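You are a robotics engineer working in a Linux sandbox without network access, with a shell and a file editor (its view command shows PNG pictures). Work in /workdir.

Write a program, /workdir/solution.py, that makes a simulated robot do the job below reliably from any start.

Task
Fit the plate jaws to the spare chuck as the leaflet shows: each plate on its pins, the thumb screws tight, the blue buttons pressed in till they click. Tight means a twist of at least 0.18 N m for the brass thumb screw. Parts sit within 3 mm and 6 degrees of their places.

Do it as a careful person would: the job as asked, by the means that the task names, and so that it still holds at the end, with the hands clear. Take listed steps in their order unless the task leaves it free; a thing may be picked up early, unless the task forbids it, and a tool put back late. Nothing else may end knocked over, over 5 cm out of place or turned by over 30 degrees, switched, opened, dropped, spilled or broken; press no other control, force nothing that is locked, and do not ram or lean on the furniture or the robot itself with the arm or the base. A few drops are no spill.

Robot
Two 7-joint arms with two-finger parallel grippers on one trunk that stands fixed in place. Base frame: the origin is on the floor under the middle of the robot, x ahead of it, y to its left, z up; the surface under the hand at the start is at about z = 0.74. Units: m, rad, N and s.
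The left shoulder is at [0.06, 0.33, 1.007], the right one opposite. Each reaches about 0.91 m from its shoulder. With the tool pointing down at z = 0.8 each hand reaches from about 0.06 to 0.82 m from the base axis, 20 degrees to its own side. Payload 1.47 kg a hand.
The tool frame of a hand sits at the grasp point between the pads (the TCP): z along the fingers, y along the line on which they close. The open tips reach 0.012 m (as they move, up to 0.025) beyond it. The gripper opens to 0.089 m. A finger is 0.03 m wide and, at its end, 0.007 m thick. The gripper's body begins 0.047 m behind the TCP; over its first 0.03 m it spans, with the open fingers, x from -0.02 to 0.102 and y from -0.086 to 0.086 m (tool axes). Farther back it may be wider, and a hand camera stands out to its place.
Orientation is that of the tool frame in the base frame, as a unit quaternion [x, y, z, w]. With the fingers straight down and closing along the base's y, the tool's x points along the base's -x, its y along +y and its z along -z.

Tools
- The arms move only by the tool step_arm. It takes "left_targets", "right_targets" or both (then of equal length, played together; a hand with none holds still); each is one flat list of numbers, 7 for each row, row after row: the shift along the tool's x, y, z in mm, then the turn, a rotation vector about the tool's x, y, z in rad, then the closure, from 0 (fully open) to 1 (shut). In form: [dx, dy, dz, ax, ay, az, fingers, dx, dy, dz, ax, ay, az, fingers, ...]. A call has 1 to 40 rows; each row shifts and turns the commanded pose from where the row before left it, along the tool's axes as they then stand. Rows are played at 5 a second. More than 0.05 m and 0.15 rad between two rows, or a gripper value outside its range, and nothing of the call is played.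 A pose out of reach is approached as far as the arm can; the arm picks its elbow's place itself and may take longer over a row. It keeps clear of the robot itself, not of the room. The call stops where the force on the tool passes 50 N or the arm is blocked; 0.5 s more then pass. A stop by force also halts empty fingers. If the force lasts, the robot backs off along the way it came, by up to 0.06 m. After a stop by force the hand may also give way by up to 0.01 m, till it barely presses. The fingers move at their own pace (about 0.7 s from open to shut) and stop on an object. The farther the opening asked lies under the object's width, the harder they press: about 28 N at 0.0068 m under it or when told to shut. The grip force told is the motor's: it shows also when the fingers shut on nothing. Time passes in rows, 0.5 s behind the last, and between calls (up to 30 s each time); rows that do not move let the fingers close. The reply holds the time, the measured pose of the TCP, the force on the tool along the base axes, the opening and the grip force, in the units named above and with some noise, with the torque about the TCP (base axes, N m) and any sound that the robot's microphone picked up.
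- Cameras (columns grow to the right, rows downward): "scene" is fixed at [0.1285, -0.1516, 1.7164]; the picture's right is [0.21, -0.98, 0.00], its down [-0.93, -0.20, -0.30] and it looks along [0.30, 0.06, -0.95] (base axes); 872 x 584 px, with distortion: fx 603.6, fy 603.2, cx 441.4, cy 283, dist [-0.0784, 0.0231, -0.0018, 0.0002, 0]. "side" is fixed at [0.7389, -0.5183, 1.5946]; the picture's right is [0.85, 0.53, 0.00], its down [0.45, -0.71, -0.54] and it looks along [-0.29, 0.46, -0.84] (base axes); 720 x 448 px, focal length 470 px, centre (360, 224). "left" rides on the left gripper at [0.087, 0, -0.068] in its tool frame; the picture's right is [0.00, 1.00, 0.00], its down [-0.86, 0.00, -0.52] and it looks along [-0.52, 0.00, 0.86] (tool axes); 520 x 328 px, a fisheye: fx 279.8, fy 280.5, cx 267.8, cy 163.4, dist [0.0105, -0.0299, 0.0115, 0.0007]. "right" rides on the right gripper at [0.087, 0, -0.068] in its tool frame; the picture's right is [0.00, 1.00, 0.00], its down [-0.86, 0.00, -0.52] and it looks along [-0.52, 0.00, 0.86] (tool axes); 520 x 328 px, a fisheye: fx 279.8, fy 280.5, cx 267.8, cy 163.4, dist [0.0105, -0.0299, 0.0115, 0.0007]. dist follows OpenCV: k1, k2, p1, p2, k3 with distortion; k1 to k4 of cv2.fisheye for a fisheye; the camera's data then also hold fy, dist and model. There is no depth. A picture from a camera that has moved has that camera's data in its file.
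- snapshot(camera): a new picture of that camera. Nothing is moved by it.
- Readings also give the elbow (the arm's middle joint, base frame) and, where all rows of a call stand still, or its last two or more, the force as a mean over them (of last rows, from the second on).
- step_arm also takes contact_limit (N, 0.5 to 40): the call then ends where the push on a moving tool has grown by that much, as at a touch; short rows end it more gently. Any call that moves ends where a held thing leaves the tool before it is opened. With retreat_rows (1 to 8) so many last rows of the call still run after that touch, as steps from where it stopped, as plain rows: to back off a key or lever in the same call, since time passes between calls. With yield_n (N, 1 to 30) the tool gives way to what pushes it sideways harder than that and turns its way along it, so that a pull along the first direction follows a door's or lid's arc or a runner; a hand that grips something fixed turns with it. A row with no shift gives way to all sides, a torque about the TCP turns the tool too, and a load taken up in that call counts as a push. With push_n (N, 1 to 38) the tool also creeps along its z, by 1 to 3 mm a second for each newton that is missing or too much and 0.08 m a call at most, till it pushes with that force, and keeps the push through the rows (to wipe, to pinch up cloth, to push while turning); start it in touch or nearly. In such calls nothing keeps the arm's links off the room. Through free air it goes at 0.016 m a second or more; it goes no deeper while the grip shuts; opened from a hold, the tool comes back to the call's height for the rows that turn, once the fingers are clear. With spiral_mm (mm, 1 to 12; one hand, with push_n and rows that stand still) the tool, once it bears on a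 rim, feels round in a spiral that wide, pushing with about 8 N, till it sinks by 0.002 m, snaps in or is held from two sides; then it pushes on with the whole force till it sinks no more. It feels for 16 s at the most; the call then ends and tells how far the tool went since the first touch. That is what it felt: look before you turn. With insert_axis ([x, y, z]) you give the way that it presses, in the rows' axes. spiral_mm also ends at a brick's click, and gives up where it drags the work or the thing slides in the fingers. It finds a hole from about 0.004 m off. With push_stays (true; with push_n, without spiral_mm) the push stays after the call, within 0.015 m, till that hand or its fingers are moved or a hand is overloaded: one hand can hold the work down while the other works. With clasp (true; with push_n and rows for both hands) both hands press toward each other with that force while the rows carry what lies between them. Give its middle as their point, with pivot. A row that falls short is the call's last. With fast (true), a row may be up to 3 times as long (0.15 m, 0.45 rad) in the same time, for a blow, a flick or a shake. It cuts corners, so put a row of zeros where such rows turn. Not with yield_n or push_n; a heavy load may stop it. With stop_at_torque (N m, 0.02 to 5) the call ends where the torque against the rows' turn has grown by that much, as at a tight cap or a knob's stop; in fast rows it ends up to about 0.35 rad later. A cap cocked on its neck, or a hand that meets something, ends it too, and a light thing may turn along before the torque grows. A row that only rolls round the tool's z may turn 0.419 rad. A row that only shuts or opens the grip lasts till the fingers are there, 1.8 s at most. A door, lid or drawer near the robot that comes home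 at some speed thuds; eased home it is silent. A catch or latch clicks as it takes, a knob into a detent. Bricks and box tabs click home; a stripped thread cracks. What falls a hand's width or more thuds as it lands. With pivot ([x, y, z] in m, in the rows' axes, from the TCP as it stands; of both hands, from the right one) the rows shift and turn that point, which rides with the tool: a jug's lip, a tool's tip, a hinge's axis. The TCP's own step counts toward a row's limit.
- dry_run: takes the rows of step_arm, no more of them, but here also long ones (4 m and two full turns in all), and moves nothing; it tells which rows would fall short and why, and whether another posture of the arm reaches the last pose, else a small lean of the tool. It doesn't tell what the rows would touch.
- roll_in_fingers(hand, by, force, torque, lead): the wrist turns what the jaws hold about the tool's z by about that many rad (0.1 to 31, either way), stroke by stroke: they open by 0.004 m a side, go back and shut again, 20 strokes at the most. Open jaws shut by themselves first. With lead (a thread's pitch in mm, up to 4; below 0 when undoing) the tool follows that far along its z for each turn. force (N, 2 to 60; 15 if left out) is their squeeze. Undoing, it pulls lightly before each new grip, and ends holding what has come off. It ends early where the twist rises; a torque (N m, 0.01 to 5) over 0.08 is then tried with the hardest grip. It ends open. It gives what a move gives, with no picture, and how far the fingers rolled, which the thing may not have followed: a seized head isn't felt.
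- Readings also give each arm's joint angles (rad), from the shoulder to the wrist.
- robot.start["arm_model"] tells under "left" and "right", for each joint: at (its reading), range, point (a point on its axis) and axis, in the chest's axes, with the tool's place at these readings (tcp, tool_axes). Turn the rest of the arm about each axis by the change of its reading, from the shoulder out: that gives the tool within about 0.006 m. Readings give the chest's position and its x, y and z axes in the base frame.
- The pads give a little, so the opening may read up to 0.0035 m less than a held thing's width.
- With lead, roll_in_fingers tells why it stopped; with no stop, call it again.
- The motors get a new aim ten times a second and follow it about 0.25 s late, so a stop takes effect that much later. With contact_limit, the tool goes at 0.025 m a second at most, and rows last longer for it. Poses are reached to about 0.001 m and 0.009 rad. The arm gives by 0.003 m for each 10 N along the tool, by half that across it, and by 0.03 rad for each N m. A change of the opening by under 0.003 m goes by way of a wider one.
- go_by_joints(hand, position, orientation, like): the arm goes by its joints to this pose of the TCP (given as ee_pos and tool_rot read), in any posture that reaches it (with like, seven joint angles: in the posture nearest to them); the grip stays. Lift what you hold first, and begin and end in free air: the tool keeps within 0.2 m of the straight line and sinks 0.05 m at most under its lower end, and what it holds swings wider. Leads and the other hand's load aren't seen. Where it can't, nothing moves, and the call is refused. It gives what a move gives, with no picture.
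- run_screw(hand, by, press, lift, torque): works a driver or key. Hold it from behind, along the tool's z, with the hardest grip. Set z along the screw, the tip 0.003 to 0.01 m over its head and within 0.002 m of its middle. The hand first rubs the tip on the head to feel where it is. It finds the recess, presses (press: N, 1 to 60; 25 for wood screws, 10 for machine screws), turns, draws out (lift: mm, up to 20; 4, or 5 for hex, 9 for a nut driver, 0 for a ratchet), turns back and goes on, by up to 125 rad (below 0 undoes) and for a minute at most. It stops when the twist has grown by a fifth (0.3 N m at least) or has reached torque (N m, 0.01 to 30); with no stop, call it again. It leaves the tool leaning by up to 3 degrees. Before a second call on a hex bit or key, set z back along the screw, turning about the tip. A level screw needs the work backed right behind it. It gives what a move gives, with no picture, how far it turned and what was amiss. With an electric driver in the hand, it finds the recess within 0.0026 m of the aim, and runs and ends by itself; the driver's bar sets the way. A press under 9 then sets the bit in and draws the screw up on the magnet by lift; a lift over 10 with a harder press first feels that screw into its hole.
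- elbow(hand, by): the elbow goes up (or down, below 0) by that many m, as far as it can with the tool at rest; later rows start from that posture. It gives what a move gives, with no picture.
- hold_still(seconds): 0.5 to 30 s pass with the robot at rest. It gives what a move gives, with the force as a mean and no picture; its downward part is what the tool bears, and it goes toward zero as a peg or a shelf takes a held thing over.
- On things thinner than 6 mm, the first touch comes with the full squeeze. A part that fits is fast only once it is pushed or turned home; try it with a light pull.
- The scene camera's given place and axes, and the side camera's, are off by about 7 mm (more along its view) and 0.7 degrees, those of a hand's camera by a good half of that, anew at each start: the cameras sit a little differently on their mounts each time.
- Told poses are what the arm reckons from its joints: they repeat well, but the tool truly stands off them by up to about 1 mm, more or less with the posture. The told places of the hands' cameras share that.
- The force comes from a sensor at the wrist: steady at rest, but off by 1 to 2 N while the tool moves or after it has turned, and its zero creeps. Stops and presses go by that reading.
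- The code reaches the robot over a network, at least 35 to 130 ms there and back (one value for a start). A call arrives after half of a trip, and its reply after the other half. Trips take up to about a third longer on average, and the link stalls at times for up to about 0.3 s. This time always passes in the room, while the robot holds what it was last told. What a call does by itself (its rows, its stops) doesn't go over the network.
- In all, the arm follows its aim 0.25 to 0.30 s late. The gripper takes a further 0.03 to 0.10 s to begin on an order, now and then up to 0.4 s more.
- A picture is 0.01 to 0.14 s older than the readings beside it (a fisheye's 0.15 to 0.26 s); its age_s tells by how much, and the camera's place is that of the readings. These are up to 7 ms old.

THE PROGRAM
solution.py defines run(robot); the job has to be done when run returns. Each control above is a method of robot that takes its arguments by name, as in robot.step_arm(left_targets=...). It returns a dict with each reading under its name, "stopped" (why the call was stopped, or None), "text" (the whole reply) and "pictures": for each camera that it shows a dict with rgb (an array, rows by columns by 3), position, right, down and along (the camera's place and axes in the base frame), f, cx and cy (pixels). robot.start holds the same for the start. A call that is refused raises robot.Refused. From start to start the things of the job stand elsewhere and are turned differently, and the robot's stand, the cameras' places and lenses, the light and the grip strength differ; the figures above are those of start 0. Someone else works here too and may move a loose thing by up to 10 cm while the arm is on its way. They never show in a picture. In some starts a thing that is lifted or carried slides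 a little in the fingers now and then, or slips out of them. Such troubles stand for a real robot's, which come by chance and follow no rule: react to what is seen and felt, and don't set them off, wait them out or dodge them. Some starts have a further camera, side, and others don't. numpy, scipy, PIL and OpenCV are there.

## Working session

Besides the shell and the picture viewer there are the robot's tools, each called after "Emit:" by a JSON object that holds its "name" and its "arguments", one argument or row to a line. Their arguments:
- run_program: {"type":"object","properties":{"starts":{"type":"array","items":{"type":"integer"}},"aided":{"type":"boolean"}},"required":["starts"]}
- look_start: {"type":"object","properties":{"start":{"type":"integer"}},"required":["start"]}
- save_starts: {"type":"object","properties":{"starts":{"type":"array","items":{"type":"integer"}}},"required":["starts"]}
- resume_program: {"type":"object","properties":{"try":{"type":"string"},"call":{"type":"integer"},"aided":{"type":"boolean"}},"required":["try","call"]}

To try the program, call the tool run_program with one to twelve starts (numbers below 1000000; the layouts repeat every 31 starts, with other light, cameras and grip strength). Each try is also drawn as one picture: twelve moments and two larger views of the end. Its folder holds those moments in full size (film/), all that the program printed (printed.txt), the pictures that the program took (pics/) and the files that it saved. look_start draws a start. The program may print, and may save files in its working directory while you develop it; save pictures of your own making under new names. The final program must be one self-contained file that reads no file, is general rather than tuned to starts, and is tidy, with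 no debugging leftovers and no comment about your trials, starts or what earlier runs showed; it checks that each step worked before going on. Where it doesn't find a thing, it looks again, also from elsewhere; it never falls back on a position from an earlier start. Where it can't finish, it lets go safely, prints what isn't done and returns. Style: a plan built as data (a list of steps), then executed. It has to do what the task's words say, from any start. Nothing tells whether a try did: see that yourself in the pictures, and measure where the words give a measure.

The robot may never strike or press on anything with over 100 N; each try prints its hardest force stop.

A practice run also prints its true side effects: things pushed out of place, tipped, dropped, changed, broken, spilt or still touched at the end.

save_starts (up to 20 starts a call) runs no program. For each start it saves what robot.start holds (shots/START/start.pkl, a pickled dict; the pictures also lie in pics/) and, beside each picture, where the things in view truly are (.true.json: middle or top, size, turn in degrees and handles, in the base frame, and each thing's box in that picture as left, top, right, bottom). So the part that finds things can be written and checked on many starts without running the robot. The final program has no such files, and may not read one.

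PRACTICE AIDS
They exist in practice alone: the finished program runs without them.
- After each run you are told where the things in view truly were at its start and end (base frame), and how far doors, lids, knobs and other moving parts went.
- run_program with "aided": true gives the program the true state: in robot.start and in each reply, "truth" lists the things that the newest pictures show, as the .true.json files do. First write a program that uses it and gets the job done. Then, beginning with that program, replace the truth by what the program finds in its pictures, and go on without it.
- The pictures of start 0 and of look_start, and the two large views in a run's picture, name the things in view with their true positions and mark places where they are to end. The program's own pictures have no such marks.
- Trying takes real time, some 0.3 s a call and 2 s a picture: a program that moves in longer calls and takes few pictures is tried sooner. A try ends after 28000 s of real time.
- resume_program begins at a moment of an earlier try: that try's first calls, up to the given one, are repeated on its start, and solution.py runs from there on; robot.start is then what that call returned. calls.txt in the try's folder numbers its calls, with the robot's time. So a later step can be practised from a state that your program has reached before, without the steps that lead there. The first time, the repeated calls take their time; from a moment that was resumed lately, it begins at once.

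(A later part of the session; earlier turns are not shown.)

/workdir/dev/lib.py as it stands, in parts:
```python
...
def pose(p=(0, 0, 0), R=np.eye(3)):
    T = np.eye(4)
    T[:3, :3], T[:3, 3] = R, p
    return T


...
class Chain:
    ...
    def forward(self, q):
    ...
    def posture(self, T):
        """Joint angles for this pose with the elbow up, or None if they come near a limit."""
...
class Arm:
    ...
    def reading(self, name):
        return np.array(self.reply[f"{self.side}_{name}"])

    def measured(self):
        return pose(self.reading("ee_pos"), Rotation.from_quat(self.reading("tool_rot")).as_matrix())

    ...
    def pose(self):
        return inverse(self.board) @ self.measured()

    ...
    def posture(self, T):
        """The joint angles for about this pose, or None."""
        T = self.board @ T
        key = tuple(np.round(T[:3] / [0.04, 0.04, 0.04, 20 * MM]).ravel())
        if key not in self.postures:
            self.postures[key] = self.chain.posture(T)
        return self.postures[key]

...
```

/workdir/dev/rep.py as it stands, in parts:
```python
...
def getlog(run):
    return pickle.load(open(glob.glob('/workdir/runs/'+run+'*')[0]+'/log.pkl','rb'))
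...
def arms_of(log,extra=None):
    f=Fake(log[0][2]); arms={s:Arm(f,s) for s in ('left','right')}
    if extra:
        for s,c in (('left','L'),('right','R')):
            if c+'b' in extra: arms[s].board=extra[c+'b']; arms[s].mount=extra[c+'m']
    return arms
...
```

```bash
cd /workdir && cat src/e_parts.py src/f_plates.py && cat dev/rec.py dev/full.py build.sh
```

```text
# ---------------------------------------------------------------- finding screws and buttons

OUTLINE_NORMALS = circle(48)[:25]
SPOKES = 32


def off_outline(sections, centres, axes, eyes, rays):
    """By how much each ray passes outside the part's outline; poses along the first axis, rays along the second."""
    end_on = axes @ rays.T
    side_on = np.sqrt(np.maximum(1 - end_on ** 2, 1e-8))
    offsets = eyes - centres[:, None]
    offsets = offsets - (offsets * rays).sum(axis=-1, keepdims=True) * rays
    along = (offsets * axes[:, None]).sum(axis=-1) / side_on
    beside = np.sqrt(np.maximum((offsets ** 2).sum(axis=-1) - along ** 2, 0))
    cos, sin = OUTLINE_NORMALS.T
    lengthwise = side_on[..., None] * cos
    round_about = np.sqrt(1 - lengthwise ** 2)
    reach = along[..., None] * cos + beside[..., None] * sin
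    return np.min([(reach - np.maximum(t0 * lengthwise + r0 * round_about, t1 * lengthwise + r1 * round_about)).max(axis=-1)
                   for t0, t1, r0, r1 in sections], axis=0)


def coloured(kind):
    """The sections that have the part's colour: all but the steel shank."""
    return kind.looks, *kind.sections[1:-1]


def outlines(kind):
    """The outlines that show as edges: of the coloured body, and of either face of the head."""
    t0, t1, r0, r1 = kind.looks
    return coloured(kind), [(t0, t0, r0, r0)], [(t1, t1, r1, r1)]


def edges_in(view, part, which, within=None, held=False):
    """Edge points near one of the part's outlines, or else where its colour ends: eye, ray, weight, which."""
    kind, sections = part.kind, outlines(part.kind)[which]
    middle = part.at(sections[0][0]) if which else part.centre
    sight = middle - view.eye
    pixel_size = np.linalg.norm(sight) / view.focal[0]
    radii = np.arange(3 * MM, kind.radius + 9 * MM, pixel_size / 3)
    spokes = circle(SPOKES) @ across(unit(sight))
    points = middle + spokes[:, None] * radii[:, None]
    pixels = view.project(points)
    colours = cv2.remap(view.rgb.astype(np.float32), *pixels.astype(np.float32).transpose(2, 0, 1), cv2.INTER_CUBIC)
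    steps = np.linalg.norm(cv2.GaussianBlur(np.gradient(colours, axis=1), (0, 0), 1.5, sigmaY=0.01), axis=2) * 3
    tint, index = sample(view.tint(kind), pixels), np.arange(len(radii))
    beyond = tint[:, np.minimum(index + 6, index[-1])]
    before = np.max([tint[:, np.maximum(index - back, 0)] for back in (3, 6, 9)], axis=0)
    likely = np.sqrt(steps) * (beyond if which else 1 - beyond)
    if within:
        rays = unit(points[:, ::6] - view.eye).reshape(-1, 3)
        off = off_outline(sections, part.centre[None], part.axis[None], view.eye, rays).reshape(len(spokes), -1)
        off = np.array([np.interp(radii, radii[::6], row, right=1) for row in off])
        likely *= (0.4 + 0.6 * before) * np.exp(-0.5 * (off / within) ** 2)
    else:
        likely *= before
    likely[:, 1:-1] *= (steps[:, 1:-1] >= steps[:, :-2]) & (steps[:, 1:-1] >= steps[:, 2:])
    likely[:, [0, -1]] = 0
    rows, best = np.arange(len(spokes)), likely.argmax(axis=1)
    ends, pixels = points[rows, best], pixels[rows, best]
    keep = (likely[rows, best] > 1.1) & view.inside(pixels) & (held | (sample(view.fingers(), pixels) == 0))
    rays = unit(ends - view.eye)
    if which:
        keep &= off_outline(coloured(kind), part.centre[None], part.axis[None], view.eye, rays)[0] < -3 * pixel_size
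    trust = ramp(likely[rows, best], 0, 3) / (0.2 * MM + 0.3 * pixel_size)
    return np.c_[np.tile(view.eye, (len(rays), 1)), rays, trust, np.full(len(rays), which)][keep]


def fit_outline(kind, centres, axes, edges, rounds=8, firm=(0.02, 0.02, 0.3)):
    """Fit several poses to the edges at once; firm holds them near their start (per mm aside and up, per rad)."""
    def moved(x):
        return centres + x[:, :3] * MM, unit(axes + (x[:, None, 3:] @ sideways)[:, 0] * 0.1)

    def misses(x):
        poses = moved(x)
        return np.hstack([off_outline(sections, *poses, own[:, :3], own[:, 3:6]) * own[:, 6]
                          for sections, own in groups if len(own)])

    groups = [(sections, edges[edges[:, 7] == which]) for which, sections in enumerate(outlines(kind))]
    sideways, x = across(axes), np.zeros((len(axes), 5))
    stiffness = np.repeat([firm[0], firm[1], firm[2] * 0.1], [2, 1, 2]) ** 2
    for scale in np.geomspace(3, 1, rounds):
        miss = misses(x)
        J = np.stack([(misses(x + step) - miss) / 0.1 for step in 0.1 * np.eye(5)], axis=-1)
        weighted = np.swapaxes(J / (1 + (miss / scale) ** 2)[..., None], 1, 2)
        normal = weighted @ J + np.diag(stiffness + 0.3)
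        x -= np.clip(np.linalg.solve(normal, weighted @ miss[..., None] + (stiffness * x)[..., None])[..., 0], -3, 3)
    return *moved(x), 1 / (1 + misses(x) ** 2)


def shank_shown(views, part):
    """How clearly a steel shank shows where this pose puts it, from 0 up."""
    t0, t1, radius, _ = part.kind.sections[-1]
    contrasts = []
    for view in views:
        line = np.array([part.at(t) for t in np.linspace(t0 + 2 * MM, t1 - MM, 6)])
        rays = unit(line - view.eye)
        behind = rays[0] @ part.axis > 0
        shown = off_outline(coloured(part.kind), part.centre[None], part.axis[None], view.eye, rays)[0] > MM
        sideways = unit(np.cross(rays, part.axis))
        pixels = view.project(line[:, None] + sideways[:, None] * (np.array([-2, -0.6, 0, 0.6, 2]) * radius)[:, None])
        keep = (shown | ~behind) & view.inside(pixels).all(axis=1) & (sample(view.fingers(), pixels).max(axis=1) == 0)
        colours = np.stack([np.log(sample(view.gray, pixels) + 10), *(2 * sample(hue, pixels) for hue in view.hues())], -1)
        steps = np.linalg.norm(colours[:, 1:4, None] - colours[:, None, [0, 4]], axis=-1).min(axis=2).max(axis=1)
        contrasts += list((np.minimum(steps, 0.6) - sample(view.tint(part.kind), pixels[:, 2]) * 0.3 - 0.2)[keep])
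    return np.sum(contrasts) / (len(contrasts) + 6)


def rest_gap(part, ground):
    """How far the part floats over what it rests on; below 0, how far it sinks in."""
    rings = part.slices(5)
    in_hole = np.linalg.norm(ground.holes[:, :2] - part.at(part.kind.tip)[:2], axis=1).min() < 4 * MM
    points = (rings[:-1] if in_hole and part.lean < 25 * DEG else rings).reshape(-1, 3)
    gaps = points[:, 2:] - ground.height(points[:, None, :2] + circle(8) * 3 * MM)
    return float(np.clip(0, gaps.min(), gaps.max(axis=1).min()))


def refine(views, part, held=False, **options):
    """Fit a pose to the edges near its outlines; gives the part and the share of its outline that edges bear out."""
    for within in (2.5 * MM, 1.5 * MM):
        edges = np.vstack([edges_in(view, part, which, within, held) for view in views
                           for which in (0, 1 if (part.centre - view.eye) @ part.axis > 0 else 2)])
        if len(edges) < 12:
            return part, 0.0
        edges = edges[np.argsort(edges[:, 7], kind="stable")]
        centres, axes, agreement = fit_outline(part.kind, part.centre[None], part.axis[None], edges, 5, **options)
        part = Part(part.kind, centres[0], axes[0])
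    return part, agreement[0] @ np.where(edges[:, 7] == 0, 1, 0.4) / (SPOKES * len(views))


def fit_part(views, kind, centre, ground):
    """The pose that best explains the colour patch at this place, and how well it does."""
    rough = Part(kind, centre, -UP)
    edges = np.vstack([edges_in(view, rough, 0) for view in views])
    if len(edges) < 24:
        return rough, 0.0
    axes = unit(np.vstack([-UP, np.c_[circle(5), -np.ones(5)], np.c_[circle(8)[:4], np.zeros(4)]]))
    centres, axes, agreement = fit_outline(kind, np.tile(centre, (len(axes), 1)), axes, edges[::1 + len(edges) // 130])
    order, starts = np.argsort(-agreement.mean(axis=1)), []
    for k in order:
        if (agreement[k].mean() > agreement[order[0]].mean() - 0.12 and len(starts) < 2
                and all(abs(axes[k] @ other.axis) < 0.96 for other in starts)):
            starts.append(Part(kind, centres[k], axes[k]))
    fits = [(*refine(views, Part(kind, start.centre, sense * start.axis)), 0) for start in starts for sense in (1, -1)]
    fits += [(*refine(views, Part(kind, starts[0].centre, axis), firm=(0.02, 0.02, 1000)), 0.04) for axis in (UP, -UP)]

    def merit(fit):
        part, share, bonus = fit
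        floating = np.clip(abs(rest_gap(part, ground)) - 1.5 * MM, 0, 6 * MM)
        return share + bonus + 0.5 * shank_shown(views, part) - 40 * floating

    return max(fits, key=merit)[:2]


def showing(views, part, ground):
    """The views that have a free sight of the part's head."""
    def free(view):
        pixel = view.project(part.centre)
        sight = part.centre + np.linspace(15 * MM, 120 * MM, 22)[:, None] * unit(view.eye - part.centre)
        return (view.inside(pixel, 8) and sample(view.fingers(), pixel[None])[0] == 0
                and np.all(sight[:, 2] > ground.height(sight)))

    return [view for view in views if free(view)]


def borne_out(views, part, within=3 * MM):
    """The part as these views show it, if it is still about where it was; else None."""
    seen, share = refine(views, part, firm=(0.1, 5, 8))
    still = np.linalg.norm(seen.centre - part.centre) < within and angle_between(seen.axis, part.axis) < 14 * DEG
    return seen if still and share > 0.3 else None


def find_parts(views, kind, ground, places, known):
    """The parts of this kind, other than the known ones, that two or more views show near these places."""
    def explain(part):
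        for view, row in zip(views, votes):
            sight = part.centre - view.eye
            row[np.linalg.norm(np.cross(unit(places - view.eye), sight), axis=1) < kind.radius + 4 * MM] = 0

    votes = np.array([view.votes(kind, places) for view in views])
    keep = votes.sum(axis=0) > 0.9
    votes, places, found = votes[:, keep], places[keep], []
    for part in known:
        explain(part)
    while votes.size and votes.sum(axis=0).max() > 0.9:
        best = votes.sum(axis=0).argmax()
        rough = Part(kind, places[best], -UP)
        voters = [view for view, vote in zip(views, votes[:, best]) if vote > 0.25]
        dazzled = [view for view in showing(views, rough, ground)
                   if view not in voters and sample(view.gray, view.project(rough.centre[None]))[0] > 205]
        part, share = fit_part(voters + dazzled, kind, rough.centre, ground) if len(voters) > 1 else (rough, 0)
        good = share + 0.25 * np.sort(votes[:, best])[-3:].mean() > 0.62 and abs(rest_gap(part, ground)) < 8 * MM
        votes[:, np.linalg.norm(places - rough.centre, axis=1) < 12 * MM] = 0
        if good and all(np.linalg.norm(part.centre - other.centre) > 15 * MM for other in known + found):
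            part.axis = next((axis for axis in (UP, -UP) if angle_between(part.axis, axis) < 4 * DEG), part.axis)
            found.append(part)
            explain(part)
    return found


def places_over(ground, low, high):
    """Places on a grid between two corners where the middle of a head could be."""
    grid = np.stack(np.meshgrid(*(np.arange(a, b, 4 * MM) for a, b in zip(low, high))), axis=-1).reshape(-1, 2)
    return np.vstack([np.c_[grid, ground.height(grid) + lift] for lift in np.arange(6, 36, 5.5) * MM])


# ---------------------------------------------------------------- finding plates

def fit_plate(views, guess, within=4 * MM, firm=0.0):
    """The pose of the plate whose holes show near this guess, or None; firm holds its height and tilt."""
    for within in (within, 1.5 * MM):
        matches = [(view, *view.match(holes_of(guess), within, guess[:3, :3])) for view in views]
        matches = [match for match in matches if len(match[1]) >= 2]
        shown = {hole for _, kept, _ in matches for hole in kept}
        if len(shown) < 3 or not shown & {3, 4}:
            return None

        def misses(x):
            holes = holes_of(guess @ nudge(x))[:, :3]
            return np.concatenate([(view.project(holes[kept]) - pixels).ravel() for view, kept, pixels in matches]
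                                  + [x[2:5] * (firm + np.array([0, 0.01, 0.01]))])

        fit = least_squares(misses, np.zeros(6), loss="soft_l1", f_scale=0.3)
        guess = guess @ nudge(fit.x)
    return guess if np.quantile(np.abs(fit.fun), 0.7) < 1.0 else None


def plate_guesses(view):
    """Level poses that put a plate's holes on dots of the picture."""
    guesses = []
    for height in in_mm(12, 22, 30, 42, 60, 82):
        dots = view.hit(view.dots(), height)
        tree = cKDTree(dots)
        for i, j in tree.query_pairs(29 * MM):
            middle, along = (dots[i] + dots[j]) / 2, dots[j] - dots[i]
            if np.linalg.norm(along) > 22 * MM and tree.query(middle)[0] < 2 * MM:
                for side in (-1, 1):
                    guess = pose(middle, turn((np.arctan2(along[1], along[0]) + side * np.pi / 2) * UP))
                    misses = tree.query(holes_of(guess)[:, :3])[0]
                    if misses[3:].min() < 7 * MM:
                        guesses.append((np.minimum(misses, 7 * MM).sum(), guess, view))
    return guesses


def find_plates(views, ground):
    found = []
    for _, guess, view in sorted((guess for view in views for guess in plate_guesses(view)), key=lambda g: g[0]):
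        sight = unit(guess[:3, 3] - view.eye)
        if all(np.linalg.norm(np.cross(sight, plate[:3, 3] - view.eye)) > 15 * MM for plate in found):
            plate = fit_plate([view], guess, 7 * MM)
            if plate is not None and plate[2, 2] > 0.7 and -10 * MM < plate[2, 3] < 120 * MM:
                better = fit_plate(views, plate, 5 * MM)
                plate = plate if better is None else better
                if np.quantile(apply(plate, PLATE_OUTLINE)[:, 2] - ground.height(apply(plate, PLATE_OUTLINE)), 0.15) > 3 * MM:
                    found.append(plate)
    return found


def register(view, holes):
    """Correct a view's poses by the known holes that it shows; gives how many those are."""
    for within in (3 * MM, 1.5 * MM):
        kept, pixels = view.match(holes, within)
        if len(kept) < 2:
            return 0

        def change(x):
            about = pose(view.tool[:3, 3])
            return about @ nudge(x) @ inverse(about)

        def misses(x):
            return np.r_[(view.project(holes[kept, :3], change(x) @ view.camera) - pixels).ravel(), x[:3] * 0.15, x[3:] * 0.06]

        correction = change(least_squares(misses, np.zeros(6), loss="soft_l1", f_scale=0.3).x)
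        view.camera, view.tool = correction @ view.camera, correction @ view.tool
    return len(kept)


import pickle, time, traceback
np.set_printoptions(precision=2, suppress=True, linewidth=200)
class Rec:
    def __init__(s, robot):
        s.r=robot; s.start=robot.start; s.Refused=robot.Refused; s.log=[('start',{},robot.start)]; s.t0=time.time(); s.extra={}
    def __getattr__(s, name):
        def f(**k):
            r=getattr(s.r,name)(**k); s.log.append((name,k,r))
            if r.get('stopped') or r.get('heard'): print('[%d]       %s %s'%(len(s.log)-1,(r.get('stopped') or '').replace('stopped in ','').split('; the comm')[0][:90],'HEARD '+r['heard'] if r.get('heard') else ''))
            return r
        return f
    def dump(s):
        pickle.dump((s.log,s.extra),open('log.pkl','wb'))
        print('calls',len(s.log),'real',round(time.time()-s.t0))
def recorded(fn):
    def run(robot):
        r=Rec(robot)
        try: fn(r)
        except Exception: print(traceback.format_exc())
        finally: r.dump()
    return run
def show(a,tag=''):
    T=a.pose
    print('[%d] %-10s p'%(len(a.robot.log)-1,tag),T[:3,3]*1e3,'yaw %.2f'%(hand_yaw(T[:3,:3])/DEG),'lean',T[:2,2]/DEG,'F',a.force,'T',a.reading('ft_torque'),'gap %.1f'%(a.gap*1e3),'t',a.reply.get('t'))


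# ---- development logging
import functools
REC=None
def P(*a): print('[%d]'%(len(REC.log)-1),*a,flush=True)
def pd(p): return '%s%s lean %d h %d'%(p.kind.name[:2],(p.centre*1e3).round(1),p.lean/DEG,np.arctan2(p.axis[1],p.axis[0])/DEG)
def md(m):
    hold=m.part.moved(inverse(m.grip))
    return '%s | %s w%.0f risk %.1f bend %d x %.0f d %.1f yaw %d tilt %d roll %d -> %s'%(pd(m.part),m.arm.side,m.width*1e3,m.risk,round(np.arctan2(hold.axis[0],hold.axis[2])/DEG),hold.centre[0]*1e3,(tip_reach(m.width)-hold.centre[2])*1e3,hand_yaw(m.grip)/DEG,np.arcsin(m.grip[2,0])/DEG,np.arcsin(m.grip[2,1])/DEG,pd(m.target))
def patch(cls,name):
    def deco(f):
        old=getattr(cls,name); setattr(cls,name,lambda *a,**k:f(old,*a,**k))
    return deco
def note(kind,*a): REC.extra.setdefault('ev',[]).append((len(REC.log)-1,kind,*a))
def pp(p): return (p.kind.name,p.centre.copy(),p.axis.copy())
@patch(Arm,'look')
def _(old,arm):
    v=old(arm); note('view',arm.side,v.camera.copy(),v.tool.copy(),v.gap,v.wood.copy(),arm.board.copy()); return v
@patch(Arm,'feel')
def _(old,arm,goal,force):
    d=old(arm,goal,force); P('    feel %.0fN left %.1f F'%(force,d*1e3),arm.force,'gap %.1f'%(arm.gap*1e3)); return d
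@patch(Fitter,'carry')
def _(old,f,m):
    P('  carry',md(m),'t',m.arm.reply['t']); note('carry',pp(m.part),m.grip,m.width,pp(m.target),m.arm.side); return old(f,m)
@patch(Fitter,'grasp')
def _(old,f,arm,*a):
    try: return old(f,arm,*a)
    finally: P('    grasp gap %.1f force %.1f'%(arm.gap*1e3,arm.reading('gripper_force')),'elbow',arm.reading('elbow'))
@patch(Arm,'lift_elbow')
def _(old,arm):
    n,e,T,t=len(REC.log),arm.reading('elbow'),arm.pose,arm.reply['t']; old(arm)
    if len(REC.log)>n: P('      elbow',e,'->',arm.reading('elbow'),'tool moved',(arm.pose-T)[:3,3]*1e3,'%.1fs'%(arm.reply['t']-t))
@patch(Bench,'locate_chuck')
def _(old,f,view,*a,**k):
    c=f.chuck; old(f,view,*a,**k); note('chuck',f.chuck.copy())
    P('    chuck','NOT LOCATED' if c is f.chuck else '%s yaw %.2f'%(f.chuck[:2,3]*1e3,turn_vector(f.chuck[:3,:3])[2]/DEG))
_refine=refine; LAST=[None]
def refine(views,part,held=False,**o):
    r=_refine(views,part,held,**o); LAST[0]=r; return r
_borne_out=borne_out
def borne_out(views,part,*a):
    r=_borne_out(views,part,*a); s,share=LAST[0]
    if not STOCK[0]: note('confirm',pp(part),pp(s),share)
    if not STOCK[0] and not (INSPECT[0] and r): P('    confirm',part.kind.name[:2],'ok' if r else 'NO','share %.2f'%share,'shift',(s.centre-part.centre)*1e3,'ang %.1f'%(angle_between(s.axis,part.axis)/DEG))
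    return r
INSPECT=[False]
@patch(Bench,'inspect')
def _(old,f):
    INSPECT[0]=True
    try: r=old(f)
    finally: INSPECT[0]=False
    P('  inspect',r); return r
@patch(Fitter,'in_hand')
def _(old,f,view,held,*a):
    r=old(f,view,held,*a); s,share=LAST[0]; note('in_hand',pp(held),pp(r),share)
    P('    in hand share %.2f'%share,'shift',(r.centre-held.centre)*1e3,'ang %.1f'%(angle_between(r.axis,held.axis)/DEG),'tip',(r.at(r.kind.tip)-held.at(r.kind.tip))*1e3); return r
@patch(Bench,'take_stock')
def _(old,f,views):
    before=list(f.parts); t=time.process_time(); STOCK[0]=True; old(f,views); STOCK[0]=False
    P('  stock: %d views, %d plates, %d screws, %d buttons, %.1fs'%(len(views),len(f.plates),len(f.loose(SCREW)),len(f.loose(BUTTON)),time.process_time()-t))
    for p in f.parts:
        if all(np.linalg.norm(p.centre-q.centre)>0.003 for q in before): print('        new',pd(p))
    for p in before:
        if p not in f.parts: print('        gone',pd(p))
    note('stock',[pp(p) for p in f.parts],list(f.plates))
    if 'ground' not in REC.extra: REC.extra['ground']=(f.ground.heights*1e3).astype(np.uint8) if f.ground.heights.max()<0.255 else f.ground.heights.astype(np.float16)
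    for a in f.arms: REC.extra[a.side[0].upper()+'b']=a.board; REC.extra[a.side[0].upper()+'m']=a.mount
_fit_plate=fit_plate
def fit_plate(views,guess,*a,**k):
    r=_fit_plate(views,guess,*a,**k)
    if len(views)==1 and not STOCK[0]:
        note('plate',guess,r)
        if r is None: P('    plate None')
        elif not INSPECT[0] or np.linalg.norm(turn_vector((inverse(guess)@r)[:3,:3]))>0.03: d=inverse(guess)@r; P('    plate off',d[:3,3]*1e3,turn_vector(d[:3,:3])/DEG)
    return r
STOCK=[False]
_run=run
def logged(robot):
    global REC
    REC=robot; _run(robot); print('sim t',[r['t'] for n,k,r in robot.log if 't' in r][-1],'cpu %.0f'%time.process_time())
run=recorded(logged)
#!/bin/bash
cd /workdir; cat src/*.py "$@" > solution.py; cat src/*.py > dev/lib.py
```

```bash
cd /workdir; cat dev/rep.py; ls runs | tail -30; nproc; free -g
```

```text
import sys,glob; sys.path[:0]=['dev','.']
from lib import *
from util import *
np.set_printoptions(precision=2, suppress=True, linewidth=200)
def getlog(run):
    return pickle.load(open(glob.glob('/workdir/runs/'+run+'*')[0]+'/log.pkl','rb'))
class Fake:
    def __init__(s,start): s.start=start
def views_of(log,arms,want=None):
    out={}
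    for i,(n,k,r) in enumerate(log):
        if n=='snapshot':
            if k['camera'] in arms and (want is None or i in want): out[i]=(k['camera'],arms[k['camera']].view_of(r['pictures'][k['camera']]))
        elif 'left_ee_pos' in r:
            for a in arms.values(): a.reply=r
    return out
def arms_of(log,extra=None):
    f=Fake(log[0][2]); arms={s:Arm(f,s) for s in ('left','right')}
    if extra:
        for s,c in (('left','L'),('right','R')):
            if c+'b' in extra: arms[s].board=extra[c+'b']; arms[s].mount=extra[c+'m']
    return arms
def event_views(log,ex):
    """views as the program had them (after calibration), by call number"""
    out={}
    for e in ex['ev']:
        if e[1]=='view':
            i,_,side,cam,tool,gap,wood,board=e
            v=View(log[i][2]['pictures'][side],cam.copy(),tool.copy()); v.gap,v.wood=gap,wood; v.side=side; v.board=board; out[i]=v
    return out
def bench_of(log,ex):
    f=Fitter(Fake(log[0][2]))
    for a in f.arms:
        c=a.side[0].upper()
        if c+'b' in ex: a.board,a.mount=ex[c+'b'],ex[c+'m']
    if 'ground' in ex: g=ex['ground']; f.ground=Terrain((g/1e3 if g.dtype==np.uint8 else g).astype(np.float32))
    return f
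023_start35
023_start6
024_start103
024_start143
024_start175
024_start207
024_start242
024_start275
024_start293
024_start324
024_start363
024_start38
024_start402
024_start71
025_start1
026_start0
026_start11
026_start5
027_start5
028_start5
029_start0
029_start1
029_start11
029_start14
029_start38
029_start5
030_start5
031_start5
032_start5
033_start5
2
               total        used        free      shared  buff/cache   available
Mem:               3           0           3           0           0           3
Swap:              0           0           0
```

View /workdir/start0/pics/000_scene.png

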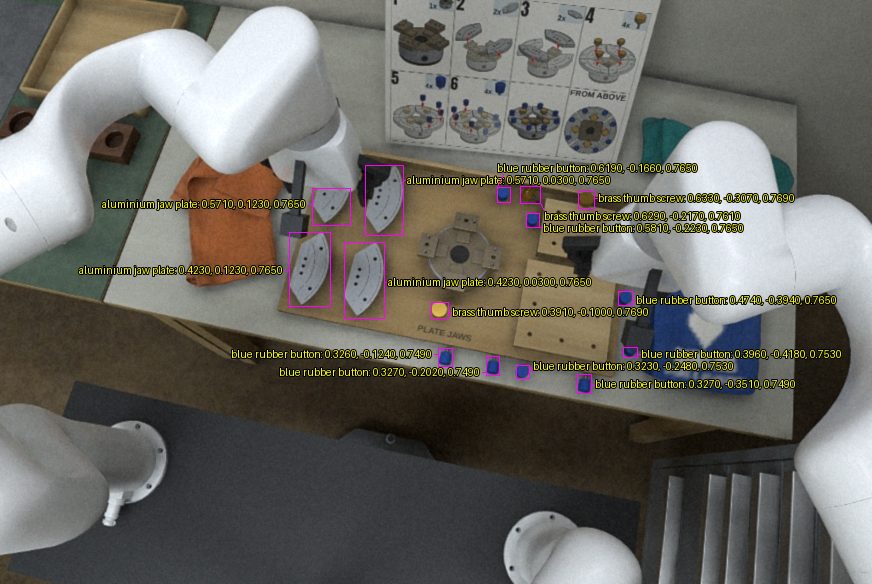

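```bash
cd /workdir && ls -t dev | head -20; cat $(ls -t dev/x[0-9]*.py | head -1); cat dev/xh.py; head -c 6000 runs/033_start5/printed.txt
```

```text
sec.sh
lib.py
x3.py
t23.py
x2.py
xh.py
state.py
plates.py
t22.py
rep.py
rec.py
full.py
src_v1
t21.py
t20.py
x1.py
joints.py
cache
t17.py
e11.py

@recorded
def run(robot):
    L,a=restore(robot); a.closure=1.0
    held=Part(SCREW,np.array([-0.0051336854131073945, 0.00027428154422325796, 0.01961214087788074]),np.array([0.019746339867633075, 0.0, 0.9998050220217098])); mouth=np.array([0.0002806113723852477, 0.05274339142903103, 0.08180000000000001])
    R=a.pose[:3,:3]; tip=held.at(SCREW.tip)
    def at(dx,dy,z): return pose(mouth+np.array([dx,dy,z])*MM-R@tip,R)
    def off(): return (apply(a.pose,tip)-mouth)*1e3
    for dx,dy in [(0,0),(0.8,0),(-0.8,0),(0,-0.8),(1.3,0),(-1.3,0),(0,-1.3),(0.9,-0.9),(-0.9,-0.9),(0,-1.8),(1.8,0),(-1.8,0),(0,0.6),(0,1.0),(0,1.4),(0.9,0.9),(-0.9,0.9),(0,1.9)]:
        a.fly(at(dx,dy,2.5),stride=5*MM); o=off()
        a.move(at(dx,dy,-3.5),stride=1*MM,contact_limit=2); o2=off()
        plates(a,'%s %s -> %s %s'%((dx,dy),o.round(1),o2.round(1),'IN' if o2[2]<-2 else 'miss'))
        if o2[2]<-2: a.move(at(0,-1,-3),stride=1*MM); a.move(at(0,-1,2.5),stride=1.5*MM)
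    a.fly(at(0,0,2.5),stride=5*MM); a.move(at(0,0,-7),stride=1*MM,contact_limit=2); plates(a,'deep')
    a.set_gap(0.034); plates(a,'let go'); a.fly(at(0,0,40)); plates(a,'up')
def things(r):
    T=r.get('truth'); return T['things'] if isinstance(T,dict) else T
def plates(a,tag=''):
    B=a.board[:3,3]; out=[]
    for th in things(a.reply):
        c=(np.array(th['centre'])-B)*1e3
        if 'plate' in th['name'] and np.hypot(*c[:2])<150:
            j=['far','left','near','right'][int(round(np.arctan2(c[1],c[0])/(np.pi/2)))%4]
            out.append('%s r%.0f z%.0f t%s'%(j,np.hypot(*c[:2]),c[2],th.get('tilt')))
        elif 'screw' in th['name'] and c[2]>70: out.append('screw %s t%s'%(c.round(0),th.get('tilt')))
    T=a.pose
    print('[%d] %-8s'%(len(a.robot.log)-1,tag),(T[:3,3]*1e3).round(1),'F',a.force.round(1),'|',' | '.join(sorted(out)))
[2] (0, 0) [ 0.2 -0.1  2.3] -> [-0.2  0.4 -3.7] IN [  4.9  56.  125.6] F [-0.2  0.2 -0.8] | far r67 z77 t0 | left r66 z77 t0 | near r67 z77 t0 | right r68 z77 t0 | screw [ 1. 53. 96.] t1
[6]       row 6 (right hand): the force on the tool changed by as much as was asked 
[6] (0.8, 0) [ 0.1 -0.3  2. ] -> [ 0.9 -0.  -1.3] miss [  6.   55.6 128. ] F [-0.2 -0.  -1. ] | far r67 z77 t0 | left r66 z77 t0 | near r67 z77 t0 | right r68 z77 t0 | screw [ 1. 53. 98.] t1
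[8] (-0.8, 0) [-1.3  0.6  2.4] -> [-0.6  0.2 -3.4] IN [  4.5  55.8 125.9] F [ 0.1 -0.  -0.4] | far r67 z77 t0 | left r66 z77 t0 | near r67 z77 t0 | right r68 z77 t0 | screw [ 0. 53. 96.] t1
[12] (0, -0.8) [-0.4 -0.8  2.6] -> [-0.3 -0.6 -3.7] IN [  4.8  55.  125.6] F [-0.2  0.5 -0.9] | far r67 z77 t0 | left r66 z77 t0 | near r67 z77 t0 | right r68 z77 t0 | screw [ 1. 52. 96.] t1
[16]       row 6 (right hand): the force on the tool changed by as much as was asked 
[16] (1.3, 0) [ 1.4 -0.3  2. ] -> [ 0.9 -0.1 -1.5] miss [  6.1  55.5 127.8] F [-0.1 -0.3 -0.4] | far r67 z77 t0 | left r66 z77 t0 | near r67 z77 t0 | right r68 z77 t0 | screw [ 2. 52. 98.] t1
[18] (-1.3, 0) [-0.9 -0.1  2.5] -> [-1.  -0.  -2.5] IN [  4.1  55.6 126.8] F [ 0.7  0.2 -0.4] | far r67 z77 t0 | left r66 z77 t0 | near r67 z77 t0 | right r68 z77 t0 | screw [ 0. 53. 97.] t1
[22] (0, -1.3) [ 0.3 -1.4  3.4] -> [ 0.2 -0.7 -2.5] IN [  5.3  54.8 126.8] F [-0.1  0.5 -0.5] | far r67 z77 t0 | left r66 z77 t0 | near r67 z77 t0 | right r68 z77 t0 | screw [ 1. 52. 97.] t1
[26]       row 8 (right hand): the force on the tool changed by as much as was asked 
[26] (0.9, -0.9) [ 1.1 -0.4  3.3] -> [ 0.6 -0.4 -1.5] miss [  5.7  55.1 127.8] F [ 0.2  0.4 -1.2] | far r67 z77 t0 | left r66 z77 t0 | near r67 z77 t0 | right r68 z77 t0 | screw [ 1. 52. 98.] t1
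[28]       row 6 (right hand): the force on the tool changed by as much as was asked 
[28] (-0.9, -0.9) [-0.2 -1.1  2.5] -> [-0.7 -1.1 -1.2] miss [  4.4  54.4 128.1] F [-0.1  0.9 -0.1] | far r67 z77 t0 | left r66 z77 t0 | near r67 z77 t0 | right r68 z77 t0 | screw [ 0. 51. 98.] t1
[30]       row 6 (right hand): the force on the tool changed by as much as was asked 
[30] (0, -1.8) [-0.1 -2.   2.8] -> [-0.3 -1.6 -0.7] miss [  4.8  53.9 128.6] F [0.  0.1 0.2] | far r67 z77 t0 | left r66 z77 t0 | near r67 z77 t0 | right r68 z77 t0 | screw [ 1. 51. 99.] t1
[32]       row 6 (right hand): the force on the tool changed by as much as was asked 
[32] (1.8, 0) [ 2.4 -0.5  1.9] -> [ 2.  -0.2 -0.8] miss [  6.9  55.6 128.5] F [0.2 0.  0.8] | far r67 z77 t0 | left r66 z77 t0 | near r67 z77 t0 | right r68 z77 t0 | screw [ 3. 52. 99.] t1
[34]       row 6 (right hand): the force on the tool changed by as much as was asked 
[34] (-1.8, 0) [-2.1  0.2  2.7] -> [-2.2  0.2 -0.8] miss [  3.1  55.7 128.5] F [ 0.2  0.2 -0.1] | far r67 z77 t0 | left r66 z77 t0 | near r67 z77 t0 | right r68 z77 t0 | screw [-1. 53. 99.] t2
[36] (0, 0.6) [0.1 0.2 2.2] -> [ 0.1  0.1 -3.8] IN [  5.2  55.9 125.5] F [ 0.3  0.2 -0.5] | far r67 z77 t0 | left r66 z77 t0 | near r67 z77 t0 | right r68 z77 t0 | screw [ 1. 53. 96.] t1
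[40] (0, 1.0) [-0.   0.4  2.4] -> [ 0.2  0.1 -3.8] IN [  5.3  55.9 125.5] F [ 0.3 -0.3 -0.7] | far r67 z77 t0 | left r66 z77 t0 | near r67 z77 t0 | right r68 z77 t0 | screw [ 1. 53. 96.] t1
[44] (0, 1.4) [0.5 1.  2.2] -> [ 0.4  0.9 -3.8] IN [  5.5  56.6 125.5] F [ 0.   0.4 -0.8] | far r67 z77 t0 | left r67 z77 t9 | near r67 z77 t0 | right r68 z77 t0 | screw [ 1. 54. 96.] t1
[48]       row 6 (right hand): the force on the tool changed by as much as was asked 
[48] (0.9, 0.9) [1.3 0.5 2.6] -> [ 1.   0.5 -1.3] miss [  6.1  56.1 128. ] F [-0.1 -0.3  0. ] | far r67 z77 t0 | left r66 z77 t0 | near r67 z77 t0 | right r68 z77 t0 | screw [ 2. 53. 98.] t1
[50]       row 7 (right hand): the force on the tool changed by as much as was asked 
[50] (-0.9, 0.9) [-0.3  0.8  2.4] -> [-0.6  0.7 -1.7] miss [  4.4  56.3 127.7] F [ 0.4 -0.4 -0.6] | far r67 z77 t0 | left r66 z77 t3 | near r67 z77 t0 | right r68 z77 t0 | screw [ 0. 53. 98.] t1
[52] (0, 1.9) [0.3 1.5 2.6] -> [ 0.3  1.8 -3.6] IN [  5.3  57.4 125.8] F [ 0.3 -0.  -0.6] | far r67 z77 t0 | left r67 z77 t12 | near r67 z77 t0 | right r68 z77 t0 | screw [ 1. 54. 96.] t1
[56] deep     [  4.7  55.8 122.3] F [ 0.4 -0.1 -0.8] | far r67 z77 t0 | left r66 z77 t0 | near r67 z77 t0 | right r68 z77 t0 | screw [ 0. 53. 92.] t1
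[57] let go   [  4.8  55.8 122.4] F [-0.  -0.4 -0.3] | far r67 z77 t0 | left r66 z77 t0 | near r67 z77 t0 | right r68 z77 t0 | screw [ 0. 53. 88.] t0
[58] up       [  4.8  55.4 168.6] F [ 0.1 -0.1 -0.6] | far r67 z77 t0 | left r66 z77 t0 | near r67 z77 t0 | right r68 z77 t0 | screw [ 0. 53. 88.] t0
calls 59 real 131
```

```bash
cd /workdir && cp -r src dev/src_v2 && cat dev/joints.py dev/sec.sh dev/plates.py dev/mkstate.py && cat dev/state.py | head -c 1500; grep -n "" runs/029_start11/printed.txt | sed -n 1,90p | cut -c1-200
```

```text
from rep import *
log,ex=getlog(sys.argv[1]); a,b=int(sys.argv[2]),int(sys.argv[3])
B=inverse(ex['Rb']) if 'Rb' in ex else np.eye(4)
for i in range(a,min(b+1,len(log))):
    n,k,r=log[i]
    if 'right_ee_pos' in r:
        s=k.get('hand') or ('right' if 'right_targets' in k else 'left')
        R=Rotation.from_quat(r[s+'_tool_rot']).as_matrix()
        print(i,s[0],len(k.get(s+'_targets',[]))//7,r['t'],apply(B,r[s+'_ee_pos']).round(4)*1e3,'yaw %.0f tilt %.0f'%(hand_yaw(R)/DEG,np.arcsin(R[2,0])/DEG),*( (r[s+'_ft_force'],r[s+'_ft_torque'],r[s+'_finger_gap']) if len(sys.argv)>4 else (np.array(r[s+'_joint angles']),np.array(r[s+'_elbow']))),(r['stopped'] or '')[14:75],r.get('heard') or '')
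#!/bin/bash
# sec.sh RUN a b : printed lines of calls a..b
awk -v a=$2 -v b=$3 '{ if (match($0,/^\[[0-9]+\]/)) n=substr($0,2,RLENGTH-2)+0; if (n>=a && n<=b) print }' /workdir/runs/$1/printed.txt | grep -v "changed by as much" | cut -c1-${4:-170}
"""plates' true poses over a run: python dev/plates.py RUN [from to]"""
import sys; sys.path.insert(0,'dev')
from rep import *
log,ex=getlog(sys.argv[1]); a,b=(int(sys.argv[2]),int(sys.argv[3])) if len(sys.argv)>2 else (0,9999)
B=ex['Rb'][:3,3]; last={}; t=0
for i,(n,k,r) in enumerate(log):
    t=r.get('t',t)
    if not a<=i<=b or 'truth' not in r: continue
    out=[]
    for th in r['truth']:
        if 'plate' in th['name']:
            c=(np.array(th['centre'])-B)*1e3
            if np.hypot(*c[:2])>150 and c[1]>130: continue
            j=['far','left','near','right'][int(round(np.arctan2(c[1],c[0])/(np.pi/2)))%4]
            s='%s r%.0f z%.0f tilt %s yaw %s'%(j,np.hypot(*c[:2]),c[2],th.get('tilt'),th['yaw'])
            key=(round(c[2]),th.get('tilt'))
            if last.get(j)!=key: out.append(s)
            last[j]=key
    if out: print(i,n,'t %.1f'%t,' | '.join(out))
# usage: mkstate.py RUN  -> dev/state.py with the calibration of that run
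import sys,base64,pickle
from rep import *
log,ex=getlog(sys.argv[1]); arms=arms_of(log,ex)
st={s:dict(board=a.board.tolist(),mount=a.mount.tolist(),told_mount=a.told_mount.tolist()) for s,a in arms.items()}
open('/workdir/dev/state.py','w').write('STATE=%r\n'%st+'''
def restore(robot):
    out=[]
    for s in ('left','right'):
        if 'pictures' not in robot.start or s not in robot.start['pictures']:
            robot.start.setdefault('pictures',{})[s]=robot.r.snapshot(camera=s)['pictures'][s]
        a=Arm(robot,s)
        for k,v in STATE[s].items(): setattr(a,k,np.array(v))
        out.append(a)
    return out
''')
STATE={'left': {'board': [[0.9999902400784698, 0.004325144265923065, 0.0009015957426886869, 0.4843640047674262], [-0.004324986636348937, 0.9999906315881261, -0.0001767104300703515, -0.11557577701313856], [-0.0009023515942717067, 0.0001728093158519089, 0.9999995779491814, 0.7399796956256521], [0.0, 0.0, 0.0, 1.0]], 'mount': [[0.0017919541236289035, -0.8550127044425887, -0.5186039569287813, 0.08837807500589026], [0.9999895384883948, -0.0006504403963167284, 0.004527675016826058, -0.00031582943781306006], [-0.004208540624249855, -0.518606644933384, 0.8550025941579084, -0.069006233976575], [0.0, 0.0, 0.0, 1.0]], 'told_mount': [[0.00019318180690964558, -0.8550872470504616, -0.5184841006361256, 0.08535019950516776], [0.9999988524752168, -0.0006138737133772423, 0.0013849936149558275, -0.0007791523923342536], [-0.0015025741375796174, -0.5184837732183396, 0.8550861472274208, -0.06748723113284183], [0.0, 0.0, 0.0, 1.0]]}, 'right': {'board': [[0.9999997317068811, -0.0006593685983405199, -0.000319091237435625, 0.48481548711827], [0.0006588225063422537, 0.9999983235105954, -0.0017084873145848563, -0.11355163526352527], [0.00032021722536851413, 0.001708276631720655, 0.9999984896247985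, 0.7400438677306329], [0.0, 0.0, 0.0, 1.0]], 'mount': [[-0.002778306011693667, -0.8578332576403861, -0.5139205999974976, 0.08555286642455133], [0.9999849366464721, 4.9436139907177293e-05, -0.005488536801294645, 0.0001283548509445044], [0.004733655654616372, -0.5139281074646049, 0.8578201984460336, -0.0701665651:Done: find the board
2:[3]       elbow [ 0.01 -0.47  1.26] -> [ 0.   -0.38  1.29] tool moved [0.1 0.3 0. ] 1.3s
3:[33]   stock: 15 views, 4 plates, 4 screws, 8 buttons, 7.6s
4:        new bu[-122.7  -89.3   28.5] lean 0 h -180
5:        new bu[ 151.4 -130.8   28.8] lean 0 h -180
6:        new bu[134.3  -7.9  28.8] lean 0 h -180
7:        new bu[-134.8   83.7   29.1] lean 0 h -180
8:        new bu[-47.9  91.9  29.1] lean 0 h -180
9:        new bu[-148.9   19.7   17.2] lean 0 h -180
10:        new bu[ 110.6 -255.1   28.8] lean 0 h -180
11:        new bu[   0.6 -277.3   28.7] lean 0 h -180
12:        new th[  62.6 -249.2   44.4] lean 0 h -180
13:        new th[-136.4 -157.3   39.5] lean 0 h -180
14:        new th[ -91.3 -279.1   39.9] lean 0 h -180
15:        new th[-145.8 -238.4   27.1] lean 0 h -180
16:Done: find the plates, screws and buttons
17:[33]   carry bu[ 151.4 -130.8   28.8] lean 0 h -180 | right w20 risk 13.7 bend 20 x 12 d -3.5 yaw 0 tilt -20 roll 0 -> bu[ -47.6 -187.1   36.8] lean 0 h -180 t 39.3
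18:[35]       elbow [-0.13  0.47  1.19] -> [-0.12  0.32  1.24] tool moved [ 0.2 -0.3  0.9] 1.4s
19:[37]     confirm bu ok share 0.70 shift [-0.33 -0.74 -0.02] ang 2.2
20:[38]     feel 5N left 0.2 F [-0.2 -0.  -0. ] gap 29.6
21:[39]     grasp gap 20.0 force 28.1 elbow [ 0.26 -0.26  1.22]
22:[40]     feel 10N left 0.2 F [ 0.1  0.2 -0.3] gap 20.0
23:[42]     in hand share 0.88 shift [ 0.41  0.11 -1.15] ang 5.0 tip [ 1.77  0.11 -1.72]
24:[44]       row 4 (right hand): the force on the tool changed by as much as was asked 
25:[44]     feel 3N left 1.2 F [ 0.9  1.  -0.9] gap 20.0
26:[47]     confirm bu ok share 0.95 shift [-0.34 -0.3   0.05] ang 2.0
27:[47]   carry bu[-47.9  91.9  29.1] lean 0 h -180 | right w20 risk 8.7 bend 0 x 0 d 5.5 yaw 105 tilt 0 roll 0 -> bu[  60.4 -150.    46.1] lean 0 h -180 t 95.5
28:[49]     confirm bu ok share 1.02 shift [-0.1   0.12  0.  ] ang 1.0
29:[50]     feel 5N left 0.2 F [-0.2  0.2  0.2] gap 28.7
30:[51]     grasp gap 20.0 force 27.6 elbow [ 0.17 -0.23  1.26]
31:[52]     feel 10N left 0.7 F [ 0.4  0.3 -0.3] gap 20.0
32:[55]     in hand share 0.82 shift [-0.48  0.26  0.65] ang 2.2 tip [0.18 0.26 0.64]
33:[57]     feel 3N left 0.5 F [-0.2  0.1 -0. ] gap 20.0
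34:[60]     confirm bu ok share 0.76 shift [ 0.06 -0.17 -0.06] ang 5.3
35:Done: stand awkward screws and buttons in the racks
36:[63]     plate off [-0.3  -0.41 -0.02] [ 0.    0.   -0.07]
37:[64]     feel 5N left 0.7 F [ 0.5 -0.4  0. ] gap 72.8
38:[65]     grasp gap 54.8 force 28.1 elbow [0.08 0.3  1.3 ]
39:[66]     feel 10N left 0.9 F [-0.6 -0.2 -1.6] gap 54.8
40:[69]     plate off [-0.15 -0.95  0.11] [ 0.39 -0.26  0.03]
41:[71]     plate off [-0.02 -0.01 -0.  ] [ 0.03  0.04 -0.  ]
42:[73]       row 5 (left hand): the force on the tool changed by as much as was asked 
43:[73]     feel 12N left 5.3 F [-0.6  0.3  0.3] gap 54.8
44:[79]     plate off [-0.    0.14  0.36] [0.26 0.43 0.13]
45:Done: set a plate on the pins of the left jaw
46:[82]     plate off [-0.18 -0.28  0.19] [-0.    0.   -0.02]
47:[83]     feel 5N left 0.9 F [0.3 0.3 0.1] gap 73.1
48:[84]     grasp gap 54.8 force 27.4 elbow [0.04 0.31 1.3 ]
49:[85]     feel 10N left 0.6 F [-0.2 -0.2 -1. ] gap 54.8
50:[87]     plate off [-0.16 -0.6   0.06] [ 0.26  0.09 -0.08]
51:[89]     plate off [-0.   -0.02 -0.01] [ 0.01 -0.02  0.02]
52:[91]       row 5 (left hand): the force on the tool changed by as much as was asked 
53:[91]     feel 12N left 5.0 F [-0.6  0.6  1.1] gap 54.8
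54:[97]     plate off [-0.03  0.22  0.16] [-0.23 -0.34 -0.19]
55:Done: set a plate on the pins of the right jaw
56:[99]     plate off [-0.16 -0.4  -0.01] [0.   0.   0.05]
57:[100]     feel 5N left 0.3 F [-0.4 -0.3 -0. ] gap 73.1
58:[101]     grasp gap 54.8 force 27.6 elbow [0.17 0.33 1.28]
59:[102]     feel 10N left 0.4 F [ 0.2 -0.1 -1.3] gap 54.8
60:[105]     plate off [-0.13  0.01  0.15] [-0.09  0.32 -0.01]
61:[107]     plate off [0.01 0.09 0.07] [ 0.09 -0.16  0.05]
62:[109]       row 4 (left hand): the force on the tool changed by as much as was asked 
63:[109]     feel 12N left 10.9 F [ 0.   0.7 -1.7] gap 54.8
64:[111]     plate off [0.   0.01 0.08] [ 0.16  0.03 -0.01]
65:[113]       row 4 (left hand): the force on the tool changed by as much as was asked 
66:[113]     feel 12N left 11.9 F [-0.6  0.9 -0.4] gap 54.8
67:[115]     plate off [0.04 0.04 0.12] [-0.    0.25 -0.04]
68:[117]       row 4 (left hand): the force on the tool changed by as much as was asked 
69:[117]     feel 12N left 12.9 F [-0.   0.7  0.6] gap 54.8
70:[119]     plate off [-0.02 -0.02  0.04] [ 0.09 -0.12 -0.01]
71:[121]       row 5 (left hand): the force on the tool changed by as much as was asked 
72:[121]     feel 12N left 5.8 F [-0.7  0.5  0.6] gap 54.8
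73:[127]     plate off [-0.15  0.81  1.39] [ 0.33 -0.3   0.08]
74:Done: set a plate on the pins of the far jaw
75:[129]     plate off [-0.56 -0.52  0.03] [0.   0.   0.07]
76:[130]     feel 5N left 0.7 F [-0.  -0.1  0.3] gap 73.1
77:[131]     grasp gap 54.8 force 27.8 elbow [0.2  0.32 1.27]
78:[132]     feel 10N left 1.8 F [-0.1  0.2 -1.4] gap 54.8
79:[135]     plate off [-0.16 -0.36  0.01] [0.27 0.03 0.05]
80:[137]     plate off [0.   0.13 0.12] [ 0.05 -0.14  0.03]
81:[139]       row 5 (left hand): the force on the tool changed by as much as was asked 
82:[139]     feel 12N left 5.2 F [-0.4  0.4  0.9] gap 54.8
83:[145]     plate off [0.02 0.38 0.5 ] [-0.36  0.47 -0.07]
84:Done: set a plate on the pins of the near jaw
85:[147]     chuck [ 0.4  -0.03] yaw -0.13
86:[147]   inspect True
87:[147]   carry th[-136.4 -157.3   39.5] lean 0 h -180 | right w26 risk 3.9 bend 10 x -8 d 5.5 yaw 45 tilt -10 roll 0 -> th[ 0.5 54.  99.3] lean 0 h -180 t 120.1
88:[150]     confirm th ok share 0.82 shift [-0.37 -0.05 -0.04] ang 2.5
89:[151]     feel 5N left 0.5 F [ 0.2 -0.1  0.3] gap 35.1
90:[152]     grasp gap 25.5 force 28.4 elbow [ 0.03 -0.33  1.3 ]
```

```bash
cd /workdir && cat > dev/t24.py <<'EOF'
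from rep import *
rows=[]
for run in ['029_start0','029_start1/../029_start1','029_start11','029_start14','029_start38','029_start5']:
    log,ex=getlog(run); arms=arms_of(log,ex)
    for i,(n,k,r) in enumerate(log[::3]):
        if 'right_ee_pos' not in r or n!='step_arm': continue
        s='right' if 'right_targets' in k else 'left'; a=arms[s]; a.reply=r
        q=a.reading('joint angles'); T=a.measured()
        if abs(q[2])<0.6 or a.pose[2,3]<0.11 or T[2,2]>-0.8: continue
        g=a.chain.posture(T)
        if g is None: continue
        d=np.array([a.chain.forward(q+(g-q)*u)[0][:3,3]-T[:3,3] for u in np.linspace(0,1,11)])
        rows.append((abs(q[2]),abs(q[1]),np.abs(g-q).max(),np.linalg.norm(d[:,:2],axis=1).max()*1e3,d[:,0].max()*1e3,d[:,2].min()*1e3))
rows=np.array(rows)
for lo,hi in ((.6,.9),(.9,1.2),(1.2,1.6),(1.6,2),(2,3.2)):
    m=rows[(rows[:,0]>=lo)&(rows[:,0]<hi)]
    if len(m): print(lo,hi,len(m),'maxdq %.1f  horiz med %.0f max %.0f  +x max %.0f  sink med %.0f max %.0f'%(m[:,2].max(),np.median(m[:,3]),m[:,3].max(),m[:,4].max(),np.median(m[:,5]),m[:,5].min()))
EOF
python dev/t24.py
```

```text
0.6 0.9 61 maxdq 1.1  horiz med 3 max 15  +x max 2  sink med -8 max -26
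0.9 1.2 25 maxdq 1.6  horiz med 10 max 43  +x max 1  sink med -0 max -51
1.2 1.6 22 maxdq 2.2  horiz med 99 max 110  +x max 49  sink med -0 max -85
1.6 2 12 maxdq 2.2  horiz med 79 max 98  +x max 47  sink med -0 max -96
2 3.2 18 maxdq 2.7  horiz med 7 max 60  +x max 31  sink med -29 max -132
```

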